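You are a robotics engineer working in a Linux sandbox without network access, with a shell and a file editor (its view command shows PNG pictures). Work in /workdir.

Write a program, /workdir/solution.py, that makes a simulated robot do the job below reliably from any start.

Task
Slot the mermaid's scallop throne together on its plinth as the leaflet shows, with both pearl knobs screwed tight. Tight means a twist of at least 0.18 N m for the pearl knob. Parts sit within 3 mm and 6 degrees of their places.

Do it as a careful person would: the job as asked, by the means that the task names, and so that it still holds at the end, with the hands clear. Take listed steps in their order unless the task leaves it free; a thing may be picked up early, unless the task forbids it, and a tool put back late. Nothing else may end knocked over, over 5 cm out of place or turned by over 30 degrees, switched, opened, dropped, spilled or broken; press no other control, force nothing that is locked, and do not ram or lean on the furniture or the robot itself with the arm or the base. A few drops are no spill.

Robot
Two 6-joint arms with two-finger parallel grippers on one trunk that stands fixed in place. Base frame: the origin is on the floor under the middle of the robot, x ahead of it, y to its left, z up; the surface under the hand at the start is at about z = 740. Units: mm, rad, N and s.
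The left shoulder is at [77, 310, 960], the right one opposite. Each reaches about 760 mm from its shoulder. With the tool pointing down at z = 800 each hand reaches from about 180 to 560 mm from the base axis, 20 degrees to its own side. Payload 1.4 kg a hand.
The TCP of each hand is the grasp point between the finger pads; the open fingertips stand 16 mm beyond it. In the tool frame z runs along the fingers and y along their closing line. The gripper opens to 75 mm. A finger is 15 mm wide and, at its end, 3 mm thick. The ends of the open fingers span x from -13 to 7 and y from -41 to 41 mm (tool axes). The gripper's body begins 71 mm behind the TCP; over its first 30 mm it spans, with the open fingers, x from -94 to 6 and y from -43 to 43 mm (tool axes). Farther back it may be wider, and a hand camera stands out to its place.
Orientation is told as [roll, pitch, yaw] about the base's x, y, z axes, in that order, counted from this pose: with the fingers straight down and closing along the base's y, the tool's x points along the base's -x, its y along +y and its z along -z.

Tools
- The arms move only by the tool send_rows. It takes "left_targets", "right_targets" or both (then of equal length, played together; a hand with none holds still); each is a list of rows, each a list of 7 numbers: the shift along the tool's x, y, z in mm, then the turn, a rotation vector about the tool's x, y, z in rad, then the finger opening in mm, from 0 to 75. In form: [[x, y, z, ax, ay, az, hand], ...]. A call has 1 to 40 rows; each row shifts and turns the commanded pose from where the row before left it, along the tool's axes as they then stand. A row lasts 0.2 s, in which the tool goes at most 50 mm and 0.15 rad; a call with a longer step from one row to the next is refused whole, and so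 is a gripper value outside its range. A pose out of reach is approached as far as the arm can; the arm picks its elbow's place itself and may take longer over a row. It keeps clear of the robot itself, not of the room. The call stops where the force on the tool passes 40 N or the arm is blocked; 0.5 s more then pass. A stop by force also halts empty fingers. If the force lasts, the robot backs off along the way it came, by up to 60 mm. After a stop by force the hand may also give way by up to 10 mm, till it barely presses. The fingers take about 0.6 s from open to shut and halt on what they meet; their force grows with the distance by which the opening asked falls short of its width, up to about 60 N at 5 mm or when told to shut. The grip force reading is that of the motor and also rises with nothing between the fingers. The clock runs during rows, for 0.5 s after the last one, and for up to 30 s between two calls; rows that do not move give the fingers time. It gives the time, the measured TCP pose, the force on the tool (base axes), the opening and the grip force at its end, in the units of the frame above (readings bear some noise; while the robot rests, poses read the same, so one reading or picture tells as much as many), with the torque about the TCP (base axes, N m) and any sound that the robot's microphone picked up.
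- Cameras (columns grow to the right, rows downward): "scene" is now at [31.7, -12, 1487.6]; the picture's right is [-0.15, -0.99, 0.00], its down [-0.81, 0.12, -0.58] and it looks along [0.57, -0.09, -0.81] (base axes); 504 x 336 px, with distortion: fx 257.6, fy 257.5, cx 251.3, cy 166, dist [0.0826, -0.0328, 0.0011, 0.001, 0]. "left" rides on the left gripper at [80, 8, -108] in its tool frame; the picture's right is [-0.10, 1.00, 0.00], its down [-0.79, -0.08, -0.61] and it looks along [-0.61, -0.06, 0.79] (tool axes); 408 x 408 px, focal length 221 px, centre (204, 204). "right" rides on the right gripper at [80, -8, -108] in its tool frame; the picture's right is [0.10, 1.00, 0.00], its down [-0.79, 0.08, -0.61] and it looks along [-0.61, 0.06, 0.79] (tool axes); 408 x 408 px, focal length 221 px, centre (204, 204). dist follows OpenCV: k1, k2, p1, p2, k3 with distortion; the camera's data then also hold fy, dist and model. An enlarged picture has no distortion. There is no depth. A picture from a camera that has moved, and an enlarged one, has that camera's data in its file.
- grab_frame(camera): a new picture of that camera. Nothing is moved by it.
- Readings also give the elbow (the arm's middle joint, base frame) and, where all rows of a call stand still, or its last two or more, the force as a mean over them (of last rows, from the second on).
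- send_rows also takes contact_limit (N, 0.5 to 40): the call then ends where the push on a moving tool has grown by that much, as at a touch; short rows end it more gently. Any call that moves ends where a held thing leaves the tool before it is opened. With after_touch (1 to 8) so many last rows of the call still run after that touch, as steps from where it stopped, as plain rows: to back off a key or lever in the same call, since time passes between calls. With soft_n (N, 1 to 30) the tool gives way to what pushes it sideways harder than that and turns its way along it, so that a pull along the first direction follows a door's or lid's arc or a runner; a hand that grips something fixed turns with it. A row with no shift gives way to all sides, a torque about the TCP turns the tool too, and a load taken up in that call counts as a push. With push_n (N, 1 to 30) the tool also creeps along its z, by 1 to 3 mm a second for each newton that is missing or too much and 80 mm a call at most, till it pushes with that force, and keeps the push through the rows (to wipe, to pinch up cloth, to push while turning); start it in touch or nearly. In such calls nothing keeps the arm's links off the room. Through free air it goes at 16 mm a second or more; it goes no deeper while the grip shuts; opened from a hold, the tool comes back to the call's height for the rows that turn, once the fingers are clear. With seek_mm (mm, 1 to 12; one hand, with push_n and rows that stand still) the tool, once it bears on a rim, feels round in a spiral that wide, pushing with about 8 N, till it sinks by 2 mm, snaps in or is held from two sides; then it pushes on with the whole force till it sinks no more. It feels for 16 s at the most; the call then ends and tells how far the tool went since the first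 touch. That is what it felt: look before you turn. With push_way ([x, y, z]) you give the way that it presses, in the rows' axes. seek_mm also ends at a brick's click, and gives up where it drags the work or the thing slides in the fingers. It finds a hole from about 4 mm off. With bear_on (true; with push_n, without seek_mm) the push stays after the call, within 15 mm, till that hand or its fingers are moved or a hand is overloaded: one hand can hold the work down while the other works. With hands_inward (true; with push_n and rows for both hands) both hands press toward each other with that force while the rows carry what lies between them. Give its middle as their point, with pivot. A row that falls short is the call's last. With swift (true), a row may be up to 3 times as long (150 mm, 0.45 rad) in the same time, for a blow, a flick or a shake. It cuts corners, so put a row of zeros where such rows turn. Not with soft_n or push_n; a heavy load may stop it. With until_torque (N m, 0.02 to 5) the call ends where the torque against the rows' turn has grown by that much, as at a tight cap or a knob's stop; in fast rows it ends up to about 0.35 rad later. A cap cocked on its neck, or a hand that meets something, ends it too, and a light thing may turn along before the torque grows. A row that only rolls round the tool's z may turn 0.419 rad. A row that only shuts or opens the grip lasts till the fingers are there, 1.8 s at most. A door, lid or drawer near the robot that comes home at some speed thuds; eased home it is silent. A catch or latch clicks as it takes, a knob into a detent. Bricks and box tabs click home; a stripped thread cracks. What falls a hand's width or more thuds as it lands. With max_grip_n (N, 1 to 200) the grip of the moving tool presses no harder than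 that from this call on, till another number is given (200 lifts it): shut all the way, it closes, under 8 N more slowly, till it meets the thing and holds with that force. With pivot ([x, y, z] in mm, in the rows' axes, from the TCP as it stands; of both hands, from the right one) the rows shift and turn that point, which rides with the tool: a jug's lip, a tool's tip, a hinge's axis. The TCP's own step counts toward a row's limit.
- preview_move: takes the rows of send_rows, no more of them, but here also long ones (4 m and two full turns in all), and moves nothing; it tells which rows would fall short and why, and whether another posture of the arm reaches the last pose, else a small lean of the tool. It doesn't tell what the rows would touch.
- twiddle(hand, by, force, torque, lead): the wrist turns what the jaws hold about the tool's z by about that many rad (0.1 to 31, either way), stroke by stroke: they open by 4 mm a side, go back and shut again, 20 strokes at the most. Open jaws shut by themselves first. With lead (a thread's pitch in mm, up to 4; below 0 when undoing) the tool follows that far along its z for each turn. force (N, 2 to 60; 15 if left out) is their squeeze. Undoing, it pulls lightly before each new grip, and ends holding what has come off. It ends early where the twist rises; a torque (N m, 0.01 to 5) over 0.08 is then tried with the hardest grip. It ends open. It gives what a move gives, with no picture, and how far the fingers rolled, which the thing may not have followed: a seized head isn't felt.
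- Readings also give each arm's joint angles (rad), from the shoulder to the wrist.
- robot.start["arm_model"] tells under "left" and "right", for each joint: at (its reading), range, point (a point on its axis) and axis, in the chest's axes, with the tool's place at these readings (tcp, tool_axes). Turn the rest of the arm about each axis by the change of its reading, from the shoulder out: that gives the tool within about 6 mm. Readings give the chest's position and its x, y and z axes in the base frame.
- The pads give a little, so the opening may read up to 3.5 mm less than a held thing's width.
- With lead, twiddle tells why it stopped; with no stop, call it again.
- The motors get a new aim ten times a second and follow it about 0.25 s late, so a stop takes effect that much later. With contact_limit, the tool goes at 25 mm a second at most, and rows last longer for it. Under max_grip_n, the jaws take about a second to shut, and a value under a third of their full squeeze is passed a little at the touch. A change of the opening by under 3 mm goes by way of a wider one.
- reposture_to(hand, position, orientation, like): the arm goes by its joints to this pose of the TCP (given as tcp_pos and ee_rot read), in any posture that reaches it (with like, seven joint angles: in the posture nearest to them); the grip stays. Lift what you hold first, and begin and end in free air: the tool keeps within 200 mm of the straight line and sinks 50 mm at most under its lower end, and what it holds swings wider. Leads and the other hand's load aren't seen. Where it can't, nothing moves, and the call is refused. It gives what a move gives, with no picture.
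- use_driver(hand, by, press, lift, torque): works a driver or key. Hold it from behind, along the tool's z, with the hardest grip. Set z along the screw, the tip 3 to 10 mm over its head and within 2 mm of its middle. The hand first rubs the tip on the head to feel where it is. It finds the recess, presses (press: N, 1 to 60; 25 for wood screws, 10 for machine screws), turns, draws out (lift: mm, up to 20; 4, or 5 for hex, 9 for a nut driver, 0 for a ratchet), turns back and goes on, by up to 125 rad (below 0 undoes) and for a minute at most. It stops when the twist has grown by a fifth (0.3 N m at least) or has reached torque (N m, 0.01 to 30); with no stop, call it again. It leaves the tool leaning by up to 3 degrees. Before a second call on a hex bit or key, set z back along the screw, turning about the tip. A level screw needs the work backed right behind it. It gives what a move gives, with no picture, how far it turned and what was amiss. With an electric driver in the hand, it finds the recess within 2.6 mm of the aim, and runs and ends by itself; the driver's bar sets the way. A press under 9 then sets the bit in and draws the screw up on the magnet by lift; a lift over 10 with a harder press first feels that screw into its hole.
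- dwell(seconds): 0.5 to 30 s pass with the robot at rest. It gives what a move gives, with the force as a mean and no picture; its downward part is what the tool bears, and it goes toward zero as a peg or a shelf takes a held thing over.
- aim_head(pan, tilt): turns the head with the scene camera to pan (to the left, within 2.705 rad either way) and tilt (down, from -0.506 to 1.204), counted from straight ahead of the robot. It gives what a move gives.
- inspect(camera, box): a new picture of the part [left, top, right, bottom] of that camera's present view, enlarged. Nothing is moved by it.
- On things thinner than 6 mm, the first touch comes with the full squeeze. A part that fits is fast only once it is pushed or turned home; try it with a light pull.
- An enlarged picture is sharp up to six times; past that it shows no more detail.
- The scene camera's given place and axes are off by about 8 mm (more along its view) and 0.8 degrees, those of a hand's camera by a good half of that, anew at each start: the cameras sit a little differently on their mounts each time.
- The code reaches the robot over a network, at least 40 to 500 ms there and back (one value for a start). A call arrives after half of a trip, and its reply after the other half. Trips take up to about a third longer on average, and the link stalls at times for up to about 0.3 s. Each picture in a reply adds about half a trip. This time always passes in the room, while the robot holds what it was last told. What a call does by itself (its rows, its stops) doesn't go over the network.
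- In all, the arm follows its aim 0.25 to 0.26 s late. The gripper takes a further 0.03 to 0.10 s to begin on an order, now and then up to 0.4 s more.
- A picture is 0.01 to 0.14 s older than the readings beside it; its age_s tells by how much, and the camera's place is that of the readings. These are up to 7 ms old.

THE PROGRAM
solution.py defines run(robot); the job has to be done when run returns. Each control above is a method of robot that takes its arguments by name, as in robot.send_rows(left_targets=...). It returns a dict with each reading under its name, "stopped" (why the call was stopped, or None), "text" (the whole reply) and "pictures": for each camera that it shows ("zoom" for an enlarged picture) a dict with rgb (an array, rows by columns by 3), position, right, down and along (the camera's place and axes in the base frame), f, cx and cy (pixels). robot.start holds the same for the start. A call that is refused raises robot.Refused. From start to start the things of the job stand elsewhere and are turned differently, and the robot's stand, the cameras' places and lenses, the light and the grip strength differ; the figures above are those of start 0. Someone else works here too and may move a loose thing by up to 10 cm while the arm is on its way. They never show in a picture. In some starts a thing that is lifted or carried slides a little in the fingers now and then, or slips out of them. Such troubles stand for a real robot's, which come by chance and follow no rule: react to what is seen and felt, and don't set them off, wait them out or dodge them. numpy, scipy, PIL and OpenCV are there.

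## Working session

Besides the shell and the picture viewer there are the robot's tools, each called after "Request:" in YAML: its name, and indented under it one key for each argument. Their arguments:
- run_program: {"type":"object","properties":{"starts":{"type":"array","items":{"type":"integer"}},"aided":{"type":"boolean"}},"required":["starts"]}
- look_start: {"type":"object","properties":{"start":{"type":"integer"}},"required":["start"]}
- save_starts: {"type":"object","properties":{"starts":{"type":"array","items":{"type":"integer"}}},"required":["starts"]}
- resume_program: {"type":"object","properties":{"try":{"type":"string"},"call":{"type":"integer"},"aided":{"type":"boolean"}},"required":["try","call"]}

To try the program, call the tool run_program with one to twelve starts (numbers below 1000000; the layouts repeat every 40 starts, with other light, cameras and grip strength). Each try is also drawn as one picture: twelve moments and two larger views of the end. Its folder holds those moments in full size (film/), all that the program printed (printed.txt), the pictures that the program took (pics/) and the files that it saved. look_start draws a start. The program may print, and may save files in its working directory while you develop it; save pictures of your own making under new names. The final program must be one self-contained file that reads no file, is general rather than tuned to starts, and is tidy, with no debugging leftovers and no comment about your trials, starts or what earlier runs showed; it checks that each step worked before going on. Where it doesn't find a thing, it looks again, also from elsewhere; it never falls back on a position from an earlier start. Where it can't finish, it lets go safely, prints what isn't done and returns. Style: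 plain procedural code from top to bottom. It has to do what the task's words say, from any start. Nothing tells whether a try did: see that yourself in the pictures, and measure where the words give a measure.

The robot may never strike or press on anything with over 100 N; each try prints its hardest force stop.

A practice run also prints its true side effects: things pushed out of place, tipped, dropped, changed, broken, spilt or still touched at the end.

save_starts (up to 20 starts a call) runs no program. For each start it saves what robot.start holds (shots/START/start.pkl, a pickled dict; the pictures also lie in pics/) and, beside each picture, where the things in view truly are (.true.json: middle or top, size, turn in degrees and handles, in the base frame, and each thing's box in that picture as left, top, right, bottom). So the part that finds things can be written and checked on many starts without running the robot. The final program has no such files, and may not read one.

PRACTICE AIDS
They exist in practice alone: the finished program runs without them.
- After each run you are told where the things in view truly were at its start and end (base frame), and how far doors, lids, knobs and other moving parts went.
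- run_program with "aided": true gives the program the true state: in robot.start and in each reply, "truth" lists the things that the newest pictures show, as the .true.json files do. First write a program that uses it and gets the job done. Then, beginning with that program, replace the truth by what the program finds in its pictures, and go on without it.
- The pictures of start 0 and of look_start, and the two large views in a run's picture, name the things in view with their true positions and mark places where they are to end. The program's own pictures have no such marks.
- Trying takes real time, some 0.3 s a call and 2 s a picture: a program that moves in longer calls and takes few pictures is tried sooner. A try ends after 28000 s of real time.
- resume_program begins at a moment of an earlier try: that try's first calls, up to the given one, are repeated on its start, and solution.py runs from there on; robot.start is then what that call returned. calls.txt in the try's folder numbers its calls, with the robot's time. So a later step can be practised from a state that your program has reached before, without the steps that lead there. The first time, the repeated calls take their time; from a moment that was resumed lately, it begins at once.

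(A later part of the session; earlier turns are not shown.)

View /workdir/v/a.png

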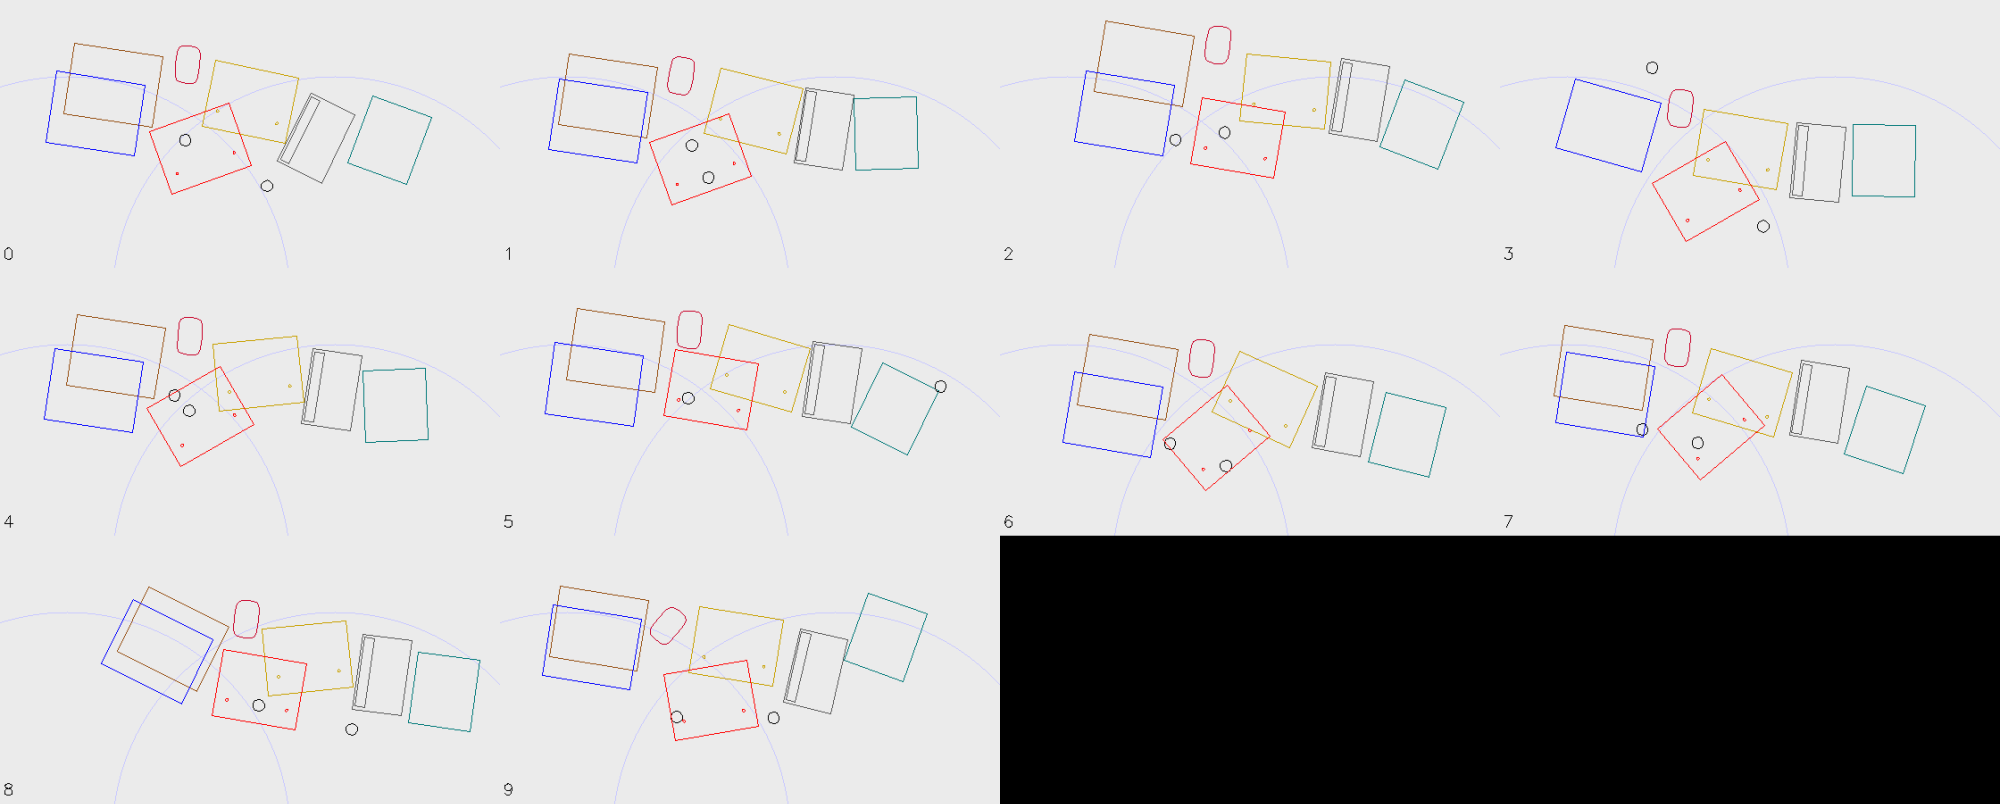

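```bash
cd /workdir; ls; wc -l src/*.py; cat build.py; cat dev.py dbg.py
```

```text
__pycache__
_all.py
build.py
charts.pkl
dbg.py
dev.py
exp.py
kin.py
lay.py
m1.py
m10.py
m11.py
m12.py
m13.py
m14.py
m15.py
m16.py
m2.py
m3.py
m4.py
m5.py
m6.py
m7.py
m8.py
m9.py
meas.py
mont.py
ov.py
pics
runs
shots
solution.py
src
start0
v
worlds.pkl
x1.py
x2.py
   58 src/a_geometry.py
  140 src/b_shapes.py
  169 src/c_vision.py
   72 src/d_arm.py
  172 src/e_world.py
  169 src/f_survey.py
  148 src/g_motion.py
   62 src/h_sight.py
  162 src/i_plan.py
 1152 total
"""build.py main.py : src/[a-y]*.py + main -> solution.py"""
import glob,sys
src=''.join(open(f).read() for f in sorted(glob.glob('/workdir/src/[a-y]_*.py')))
for f in sys.argv[1:]: src+='\n\n'+open(f).read()
open('/workdir/solution.py','w').write(src)
"""dev helper: load src pieces into one namespace"""
import glob,pickle,os
os.environ.setdefault('OMP_NUM_THREADS','1')
_src=''.join(open(f).read() for f in sorted(glob.glob('/workdir/src/[a-y]_*.py')))
exec(compile(_src,'/workdir/_all.py','exec'),globals())
open('/workdir/_all.py','w').write(_src)
from PIL import Image
np.set_printoptions(precision=2,suppress=True,linewidth=200)
def show(ims,out='/workdir/v/a.png',cols=None,width=1600):
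    cols=cols or int(np.ceil(np.sqrt(len(ims)*1.4)));cols=min(cols,len(ims))
    h=max(i.shape[0] for i in ims);w=max(i.shape[1] for i in ims);M=np.zeros((h*((len(ims)-1)//cols+1),w*cols,3),np.uint8)
    for k,i in enumerate(ims): M[k//cols*h:,k%cols*w:][:i.shape[0],:i.shape[1]]=i
    if M.shape[1]>width: M=cv2.resize(M,None,fx=width/M.shape[1],fy=width/M.shape[1],interpolation=cv2.INTER_AREA)
    Image.fromarray(M).save(out)
def draw(view,items,k=1.5,text=''):
    im=cv2.resize((view['image']*1.3).clip(0,255).astype(np.uint8),None,fx=k,fy=k,interpolation=cv2.INTER_CUBIC)
    for j,(edges,pose) in enumerate(items):
        if len(edges)==0: continue
        u,_,_,ok=edge_pixels(view,edges,pose)
        for x,y in ((u[ok]+.5)*k).astype(int): im[y,x]=im[y,x-1]=[(255,0,0),(0,255,0),(0,255,255),(255,255,0)][j%4]
    cv2.putText(im,text,(3,14),0,.5,(255,255,0))
    return im
def pose_of(p):
    M=frame(*p['position']);M[:3,:3]=Rotation.from_matrix(np.c_[p['right'],p['down'],p['along']]).as_matrix();return M
def view_of(p): return make_view(p['rgb'],pose_of(p),p['f'],p['cx'],p['cy'])
def deg6(M):
    s=to_step(M);s[3:]=np.degrees(s[3:]);return s
# ---- development only
import pickle as _pk, time as _tm
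from PIL import Image as _Im
np.set_printoptions(precision=2,suppress=True,linewidth=200)
_N=[0];_T0=_tm.time()
def deg6(M):
    s=to_step(M);s[3:]=np.degrees(s[3:]);return s
def _draw(view,edges,pose,text,k=2):
    im=cv2.resize((view['image']*1.3).clip(0,255).astype(np.uint8),None,fx=k,fy=k,interpolation=cv2.INTER_CUBIC)
    if len(edges):
        u,_,_,ok=edge_pixels(view,edges,pose)
        for x,y in ((u[ok]+.5)*k).astype(int): im[y,x]=im[y,x-1]=im[y-1,x]=(255,0,0)
    cv2.putText(im,text,(3,18),0,.6,(255,255,0),2)
    return im
_locate=locate
QUIET=[True]
def locate(views,form,guess,spread,blockers,*a,**k):
    r=_locate(views,form,guess,spread,blockers,*a,**k)
    if not QUIET[0]:
        _N[0]+=1
        es=[seen_edges(v,form,r[0],b) for v,b in zip(views,blockers)]
        print(f'  loc{_N[0]}',deg6(inv(guess)@r[0]),'share',r[1],[len(e) for e in es],'sd',r[2])
        for i,(v,e) in enumerate(zip(views,es)):
            _Im.fromarray(_draw(v,e,r[0],f'{_N[0]} {r[1][i]:.2f}')).save(f'o{_N[0]:03d}_{i}.jpg',quality=88)
    return r
def extra(r):
    return [l for l in r['text'].split('\n') if not l.startswith(('left_','right_','chest','head','time_s')) and 'joints allow' not in l]
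_act=act
CALLS=[0]
def act(control,**k):
    r=_act(control,**k)
    e=extra(r)
    if e or r['stopped']: print('   >>',r['time_s'],control,r['stopped'],e)
    return r
def dump(tag):
    _pk.dump((THINGS,ARMS,{k:v for k,v in ROBOT.items() if k not in('controls','reply')}),open(f'state_{tag}.pkl','wb'))
    print('== state',tag,'time',ROBOT['reply']['time_s'],'real',round(_tm.time()-_T0))
def undump(robot,path):
    a,b,c=_pk.load(open(path,'rb'));THINGS.update(a);ARMS.update(b);ROBOT.update(c,controls=robot,reply=robot.start)
def truth(*names):
    r=ROBOT['controls'].grab_frame(camera='scene')
    for t in r.get('truth',[]):
        if any(n in t['name'] for n in names): print('   T',t['name'],t['centre'],t['yaw'],t['tilt'],t['foot_top_z'])
_in_hand=in_hand
def in_hand(hand,name,views):
    old=THINGS[name]['pose'];_N[0]+=1
    if not QUIET[0]: _pk.dump((hand,name,[{k:(v.astype(np.float16) if k=='image' else v) for k,v in w.items() if isinstance(k,str)} for w in views],THINGS,{h:{k:v for k,v in a.items() if k!='lens'} for h,a in ARMS.items()},{k:v for k,v in ROBOT['reply'].items() if k!='pictures'}),open(f'ih{_N[0]:03d}.pkl','wb'))
    r=_in_hand(hand,name,views)
    if not QUIET[0]:
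        print(f'  inhand{_N[0]}',name,deg6(THINGS[name]['pose']@inv(old)),r)
        b=blockers([name])
        for i,v in enumerate(views): _Im.fromarray(_draw(v,seen_edges(v,form_of(name),place(name),b),place(name),f'{_N[0]} {r[i]:.2f}')).save(f'o{_N[0]:03d}_{i}.jpg',quality=88)
    return r
```

```bash
cd /workdir; cat src/a_geometry.py src/b_shapes.py src/c_vision.py
```

```text
"""Builds the scallop throne: panels, rails, seat, knobs, ribs and cushion, in the leaflet's order."""
from functools import lru_cache
from itertools import product

import cv2
import numpy as np
from numpy.lib.stride_tricks import sliding_window_view
from scipy.spatial import ConvexHull
from scipy.spatial.transform import Rotation


# ---------------------------------------------------------------- poses (4 x 4, mm)

def frame(x=0., y=0., z=0., roll=0., pitch=0., yaw=0.):
    """The pose at a place, turned by degrees about x, then y, then z."""
    a, b, c = np.radians((roll, pitch, yaw))
    sa, ca, sb, cb, sc, cc = np.sin(a), np.cos(a), np.sin(b), np.cos(b), np.sin(c), np.cos(c)
    return np.array([[cc * cb, cc * sb * sa - sc * ca, cc * sb * ca + sc * sa, x],
                     [sc * cb, sc * sb * sa + cc * ca, sc * sb * ca - cc * sa, y],
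                     [-sb, cb * sa, cb * ca, z],
                     [0, 0, 0, 1]])


def inv(pose):
    back = np.eye(4)
    back[:3, :3] = pose[:3, :3].T
    back[:3, 3] = -pose[:3, 3] @ pose[:3, :3]
    return back


def from_step(step):
    """The pose for a shift and a rotation vector."""
    pose = frame(*step[:3])
    pose[:3, :3] = Rotation.from_rotvec(step[3:]).as_matrix()
    return pose


def to_step(pose):
    return np.r_[pose[:3, 3], Rotation.from_matrix(pose[:3, :3]).as_rotvec()]


def carry(pose, points):
    return np.asarray(points, float) @ pose[:3, :3].T + pose[:3, 3]


def heading(pose):
    return np.degrees(np.arctan2(pose[1, 0], pose[0, 0]))


def gap(a, b):
    """The distance (mm) and the angle (degrees) between two poses."""
    step = to_step(inv(a) @ b)
    return np.linalg.norm(step[:3]), np.degrees(np.linalg.norm(step[3:]))


def wrap(degrees):
    return (degrees + 180) % 360 - 180


# ---------------------------------------------------------------- shapes of the things
# A shape holds convex solids, which block sight and motion, and points along its edges. An edge point is a row of
# place, direction, the normals of its two faces and its kind.

CREASE, RIM, OUTLINE = 0, 1, 2


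def edge(a, b, first, second, kind=CREASE, step=4., least=1):
    a, b = np.array(a, float), np.array(b, float)
    length = np.linalg.norm(b - a)
    count = max(least, round(length / step))
    along = (np.arange(count) + 1.5) / (count + 2)
    return np.c_[a + along[:, None] * (b - a), np.tile(np.r_[(b - a) / length, first, second, kind], (count, 1))]


def ring(x, y, radius, sides=16):
    return [(x + radius * np.cos(a), y + radius * np.sin(a)) for a in np.arange(sides) * 2 * np.pi / sides]


def oblong(x, y, length, width):
    return [(x + i * length / 2, y + j * width / 2) for i, j in ((-1, -1), (1, -1), (1, 1), (-1, 1))]


def layers(outline, *heights):
    return np.array([(x, y, z) for z in heights for x, y in outline], float)


def rim(outline, z, least=4):
    """The edges round a hole, which is darker than the face that it is in."""
    points = layers(outline, z)
    return np.vstack([edge(a, b, (0, 0, 1), (0, 0, 1), RIM, 4., least) for a, b in zip(points, np.roll(points, -1, 0))])


def prism(outline, low, high, step=4., least=1):
    """The edges of an anticlockwise outline raised from low to high."""
    points = layers(outline, 0)
    sides = np.roll(points, -1, 0) - points
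    normals = np.cross(sides, (0, 0, 1)) / np.linalg.norm(sides, axis=1)[:, None]
    rows = []
    for point, side, normal, before in zip(points, sides, normals, np.roll(normals, 1, 0)):
        for z, face in ((low, -1), (high, 1)):
            rows.append(edge(point + (0, 0, z), point + side + (0, 0, z), (0, 0, face), normal, CREASE, step))
        rows.append(edge(point + (0, 0, low), point + (0, 0, high), before, normal,
                         CREASE if before @ normal < .8 else OUTLINE, step, least))
    return np.vstack(rows)


def rounded(points, step=3.):
    """The edges of a smooth convex solid, which show only where they are its outline."""
    hull = ConvexHull(points)
    normals = hull.equations[:, :3]
    return np.vstack([edge(*hull.points[np.intersect1d(hull.simplices[i], hull.simplices[j])], normals[i], normals[j],
                           OUTLINE, step)
                      for i, near in enumerate(hull.neighbors) for j in near
                      if i < j and normals[i] @ normals[j] < .9999])


def bounds(solid):
    """The planes of a convex solid's faces and of the box round it."""
    box = np.vstack([np.c_[np.eye(3), -solid.max(0)], np.c_[-np.eye(3), solid.min(0)]])
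    return np.unique(np.vstack([ConvexHull(solid).equations, box]).round(5), axis=0)


def shape(edges, solids):
    return dict(edges=np.vstack(edges), solids=solids, planes=[bounds(solid) for solid in solids])


def moved_edges(pose, edges):
    turned = (edges[:, 3:12].reshape(-1, 3) @ pose[:3, :3].T).reshape(-1, 9)
    return np.c_[carry(pose, edges[:, :3]), turned, edges[:, 12]]


def moved_planes(pose, planes):
    return planes @ inv(pose)


def plate(outline, pieces, step=6.):
    """A 6 mm plate that stands in its x-z plane."""
    upright = frame(roll=90)
    return shape([moved_edges(upright, prism(outline, -3, 3, step, 5))],
                 [carry(upright, layers(piece, -3, 3)) for piece in pieces])


def notched_plate(length, height, notch, top):
    """A plate with two notches, 15 mm deep, in its top or bottom; its origin is the middle of its foot."""
    stops = (length / 2, notch + 3.4, notch - 3.4, 3.4 - notch, -3.4 - notch, -length / 2)
    levels = (0, 0, 15, 15, 0, 0, 15, 15, 0, 0)
    outline = [(-length / 2, 0), (length / 2, 0)] + [(x, height - z) for x, z in zip(np.repeat(stops, 2)[1:-1], levels)]
    pieces = [oblong(0, height / 2 - 7.5, length, height - 15)]
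    pieces += [oblong((a + b) / 2, height / 2, a - b, height) for a, b in zip(stops[::2], stops[1::2])]
    if top:
        return plate(outline, pieces)
    return plate([(-x, height - z) for x, z in outline], [[(-x, height - z) for x, z in piece] for piece in pieces])


def rib_plate(x, z, half, cap, lean):
    """A rib that leans to +x, given by its head; its origin is the middle of its shoulder."""
    head = carry(frame(x, z, yaw=-lean), [(half * np.cos(a), cap * np.sin(a), 0) for a in np.linspace(0, np.pi, 9)])
    blade = [(9.35, 0), *head[:, :2], (-9.35, 0)]
    return plate([(-6, 0), (-6, -TENON), (6, -TENON), (6, 0)] + blade, [blade, oblong(0, -TENON / 2 + 1, 12, TENON + 2)], 3.)


def board(length, width, height, holes):
    outline = oblong(0, 0, length, width)
    return [prism(outline, 0, height, 6.)] + [rim(hole, height, 16 // len(hole)) for hole in holes], [layers(outline, 0, height)]


TABLE = 740.
TENON = 16.
POSTS = ((-68, -35), (68, -35))
POST_TOP = 97.
HEADS = dict(purple=(32.9, 39.9, 10.4, 12.7, 42), orange=(35.7, 64.1, 14.7, 13.2, 28),
             yellow=(23.9, 84.6, 18.8, 13.5, 15), pink=(0, 93.2, 20.6, 13.9, 0))
ROWS = (-63, -21, 21, 63)
KNOB_PROFILE = ((9.3, 0), (13.2, 4), (13.2, 17), (11.3, 21), (5.5, 24))


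def make_shapes():
    shapes = {colour: rib_plate(*head) for colour, head in HEADS.items()}
    shapes['panel'] = notched_plate(90, 70, 28, True)
    shapes['rail'] = notched_plate(116, 30, 45, False)
    edges, solids = board(190, 150, 20, [oblong(x, 0, 6.8, 90.8) for x in (-45, 45)])
    shapes['plinth'] = shape(edges + [prism(ring(*post, 2.9), 20, POST_TOP - 1) for post in POSTS],
                             solids + [layers(ring(*post, 2.9, 8), 20, POST_TOP) for post in POSTS])
    edges, solids = board(170, 110, 7, [ring(*post, 3.7) for post in POSTS])
    comb = oblong(0, 40, 156, 22)
    shapes['seat'] = shape(edges + [prism(comb, 7, 23, 6.)] + [rim(oblong(21 * k, 40, 12.8, 6.8), 23) for k in range(-3, 4)],
                           solids + [layers(comb, 6, 23)])
    shapes['rib rack'] = shape(*board(200, 160, 22, [oblong(x, y, 12.8, 7.1) for x in (-75, 25) for y in ROWS]))
    shapes['plate rack'] = shape(*board(140, 160, 16, [oblong(0, y, 122, 7.2) for y in ROWS]))
    barrel = np.vstack([layers(ring(0, 0, radius, 20), z) for radius, z in KNOB_PROFILE])
    shapes['knob'] = shape([rounded(barrel)], [barrel[::2]])
    outline = [np.sign(point) * np.abs(point) ** .5 * (42, 27) for point in ring(0, 0, 1, 32)]
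    shapes['cushion'] = shape([prism(outline, 0, 16)], [layers(outline[::2], 0, 17)])
    return shapes


SHAPES = make_shapes()


# ---------------------------------------------------------------- matching shapes to pictures
# A view is a picture with its camera's pose and lens. Blockers are the planes of solids that may hide an edge.

def make_view(rgb, pose, focal, cx, cy):
    image = cv2.GaussianBlur(rgb.astype(np.float32), (0, 0), .7)
    gain = 130 / max(40., float(np.percentile(image, 75)))
    return dict(image=image * gain, gain=gain, pose=pose, focal=focal, centre=np.array([cx, cy]) - .5)


def project(view, points):
    local = carry(inv(view['pose']), points)
    return local[:, :2] / np.maximum(local[:, 2:], 1.) * view['focal'] + view['centre'], local


def hidden(points, eye, blockers):
    """Tells for each point whether a solid lies between it and the eye."""
    blockers = [planes for planes in blockers if (planes @ np.r_[eye, 1]).max() > 0]
    if not blockers or not len(points):
        return np.zeros(len(points), bool)
    planes, starts = np.vstack(blockers), np.cumsum([0] + [len(planes) for planes in blockers[:-1]])
    height = points @ planes[:, :3].T + planes[:, 3] + .4
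    rise = (eye - points) @ planes[:, :3].T
    cross = -height / np.where(abs(rise) < 1e-9, 1e-9, rise)
    enter = np.maximum.reduceat(np.where(rise < 0, cross, 0), starts, 1)
    leave = np.minimum.reduceat(np.where(rise >= 0, cross, 1), starts, 1)
    return (enter.clip(0) < leave.clip(None, 1)).any(1)


def seen_edges(view, form, pose, blockers):
    """The edge points of a shape at a pose that the view can show."""
    eye = carry(inv(pose), view['pose'][:3, 3])
    edges = form['edges']
    sight = eye - edges[:, :3]
    first, second = (sight * edges[:, 6:9]).sum(1) > 0, (sight * edges[:, 9:12]).sum(1) > 0
    edges = edges[np.where(edges[:, 12] == OUTLINE, first ^ second, first | second)]
    edges = edges[~hidden(edges[:, :3], eye, form['planes'])]
    return edges[~hidden(carry(pose, edges[:, :3]), view['pose'][:3, 3], blockers)]


def edge_pixels(view, edges, pose):
    """Each edge point's pixel, its normal in the picture, its place before the camera, and whether it's in the frame."""
    pixels, local = project(view, carry(pose, edges[:, :3]))
    along = project(view, carry(pose, edges[:, :3] + .01 * edges[:, 3:6]))[0] - pixels
    normals = along[:, ::-1] * (1, -1) / (np.linalg.norm(along, axis=1)[:, None] + 1e-12)
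    inside = (pixels > 3).all(1) & (pixels < np.array(view['image'].shape[1::-1]) - 4).all(1) & (local[:, 2] > 20)
    return pixels, normals, local, inside


def edge_offsets(view, pixels, normals, kinds, reach):
    """How far along each normal the picture has a step of colour; infinite where it has none."""
    steps = np.arange(-reach - 1.5, reach + 1.51, .5)
    profile = 0
    for aside in (-1.5, 0, 1.5):
        at = (pixels + aside * normals[:, ::-1] * (1, -1))[:, None] + steps[:, None] * normals[:, None]
        profile = profile + cv2.remap(view['image'], at.astype(np.float32), None, cv2.INTER_LINEAR,
                                      borderMode=cv2.BORDER_REPLICATE) / 3
    change = profile[:, 2:] - profile[:, :-2]
    strength = np.where((kinds == RIM)[:, None] & (change.sum(2) > 0), 0, np.linalg.norm(change, axis=2))
    before, middle, after, steps = strength[:, :-2], strength[:, 1:-1], strength[:, 2:], steps[2:-2]
    merit = np.where((middle >= before) & (middle >= after) & (middle > 3),
                     np.sqrt(middle) * np.exp(-(steps / reach) ** 2), 0)
    best = np.arange(len(pixels)), merit.argmax(1)
    before, middle, after = before[best], middle[best], after[best]
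    offsets = steps[best[1]] + .25 * (before - after) / np.minimum(before - 2 * middle + after, -1e-6)
    return np.where(merit[best] > 0, offsets, np.inf)


def refine(views, edge_sets, pose, guess, spread, reaches=(4, 3, 2, 2, 1.5)):
    """Draws a pose onto the edges in the views, within spread (mm and degrees, own axes) of the guess.

    Returns the pose, the share of its edge points that each view bears out, and its remaining spread.
    """
    stiffness = 1 / (np.array(spread, float) * np.r_[1, 1, 1, np.radians((1, 1, 1))] + 1e-6) ** 2
    for reach in reaches:
        slopes, misses, scales, shares = [np.zeros((0, 6))], [[]], [[]], []
        for view, edges in zip(views, edge_sets):
            pixels, normals, local, inside = edge_pixels(view, edges, pose)
            if inside.sum() < 3:
                shares.append(0.)
                continue
            edges, pixels, normals, local = edges[inside], pixels[inside], normals[inside], local[inside]
            grain = max(1., view['focal'] / 600) ** .5
            miss = edge_offsets(view, pixels, normals, edges[:, 12], reach * grain)
            shares.append(np.exp(-(miss / grain) ** 2).mean())
            slope = np.c_[normals, -(normals * local[:, :2]).sum(1) / local[:, 2]] * (view['focal'] / local[:, 2:])
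            slope = slope @ view['pose'][:3, :3].T @ pose[:3, :3]
            found = np.isfinite(miss)
            slopes.append(np.c_[slope, np.cross(edges[:, :3], slope)][found])
            misses.append(miss[found])
            scales.append(np.full(found.sum(), reach * grain / 4))
        slopes, misses, scales = np.vstack(slopes), np.concatenate(misses), np.concatenate(scales)
        drift, step = to_step(inv(guess) @ pose), np.zeros(6)
        for widen in (3, 2, 1, 1):
            weights = .25 / (scales ** 2 + ((misses - slopes @ step) / widen) ** 2)
            normal = slopes.T @ (slopes * weights[:, None]) + np.diag(stiffness)
            step = np.linalg.solve(normal, slopes.T @ (weights * misses) - stiffness * drift)
        pose = pose @ from_step(step)
    return pose, np.array(shares), np.sqrt(np.diag(np.linalg.inv(normal))) * np.r_[1, 1, 1, np.degrees((1, 1, 1))]


def direction_maps(view, blur):
    """For twelve directions, how clearly each pixel lies near an edge that faces that way."""
    if blur in view:
        return view[blur]
    image = cv2.GaussianBlur(view['image'], (0, 0), .7)
    gx, gy = cv2.Sobel(image, -1, 1, 0) / 8, cv2.Sobel(image, -1, 0, 1) / 8
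    xx, xy, yy = (gx * gx).sum(2), (gx * gy).sum(2), (gy * gy).sum(2)
    size = np.sqrt(xx + yy)
    maps = np.array([((xx * np.cos(a) ** 2 + xy * np.sin(2 * a) + yy * np.sin(a) ** 2) / (size ** 2 + 1e-6)) ** 6
                     * size / (size + 4) for a in np.arange(12) * np.pi / 12], np.float32)
    view[blur] = np.array([cv2.GaussianBlur(layer, (0, 0), blur) for layer in maps - maps.mean(0)])
    return view[blur]


def sweep(view, trials, reach, stride, count):
    """Slides each trial (edge points, pose) over the picture by up to reach pixels; returns the best poses."""
    half = int(np.ceil(reach / stride))
    margin = 2 * half * stride
    maps = np.pad(direction_maps(view, max(1., .7 * stride)), ((0, 0), (margin, margin), (margin, margin)))
    windows = sliding_window_view(maps, (margin + 1, margin + 1), (1, 2))[..., ::stride, ::stride]
    peaks = []
    for edges, pose in trials:
        edges = edges[::len(edges) // 300 + 1]
        pixels, normals, local, _ = edge_pixels(view, edges, pose)
        corners = np.round(pixels).astype(int) + half * stride
        near = (corners >= 0).all(1) & (corners < windows.shape[2:0:-1]).all(1)
        if near.sum() < 5:
            continue
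        ways = np.round(np.arctan2(normals[near, 1], normals[near, 0]) * 12 / np.pi).astype(int) % 12
        votes = windows[ways, corners[near, 1], corners[near, 0]].sum(0) / len(edges)
        rows, columns = np.nonzero(votes == cv2.dilate(votes, np.ones((5, 5))))
        for k in np.argsort(-votes[rows, columns])[:count]:
            shift = np.array([columns[k] - half, rows[k] - half, 0]) * stride * np.median(local[near, 2]) / view['focal']
            peaks.append((votes[rows[k], columns[k]], frame(*view['pose'][:3, :3] @ shift) @ pose))
    best = []
    for _, pose in sorted(peaks, key=lambda peak: -peak[0]):
        if len(best) < count and all(np.any(np.array(gap(pose, other)) > (3, 3)) for other in best):
            best.append(pose)
    return best


def locate(views, form, guess, spread, blockers, reach=0., turns=(0,), depths=(0,)):
    """The pose of a shape near a guess, as refine gives it; the first view is searched reach mm round."""
    edge_sets = [seen_edges(view, form, guess, blocking) for view, blocking in zip(views, blockers)]
    starts = [guess]
    if reach and len(edge_sets[0]):
        view = views[0]
        middle = carry(guess, edge_sets[0][:, :3].mean(0))
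        sight = middle - view['pose'][:3, 3]
        distance = np.linalg.norm(sight)
        sight /= distance
        trials = [(edge_sets[0], frame(*middle) @ from_step(np.r_[sight * depth, sight * np.radians(turn)])
                   @ frame(*-middle) @ guess) for turn in turns for depth in depths]
        pixels = reach * view['focal'] / distance
        starts += sweep(view, trials, pixels, int(pixels // 25) + 1, 4)
    fits = [refine(views, edge_sets, start, guess, spread) for start in starts]
    return max(fits, key=lambda fit: fit[1] @ [len(edges) for edges in edge_sets])



def support(view, edges, poses):
    """How well the view bears out the edge points at each of many poses that differ little."""
    _, normals, _, inside = edge_pixels(view, edges, poses[len(poses) // 2])
    ways = np.round(np.arctan2(normals[inside, 1], normals[inside, 0]) * 12 / np.pi).astype(int) % 12
    local = (inv(view['pose']) @ poses)[:, :3] @ np.c_[edges[inside, :3], np.ones(inside.sum())].T
    x, y = np.round(local[:, :2] / local[:, 2:] * view['focal'] + view['centre'][:, None]).astype(int).transpose(1, 0, 2)
    maps = direction_maps(view, 1.5)
    return maps[ways, y.clip(0, maps.shape[1] - 1), x.clip(0, maps.shape[2] - 1)].sum(1)
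```

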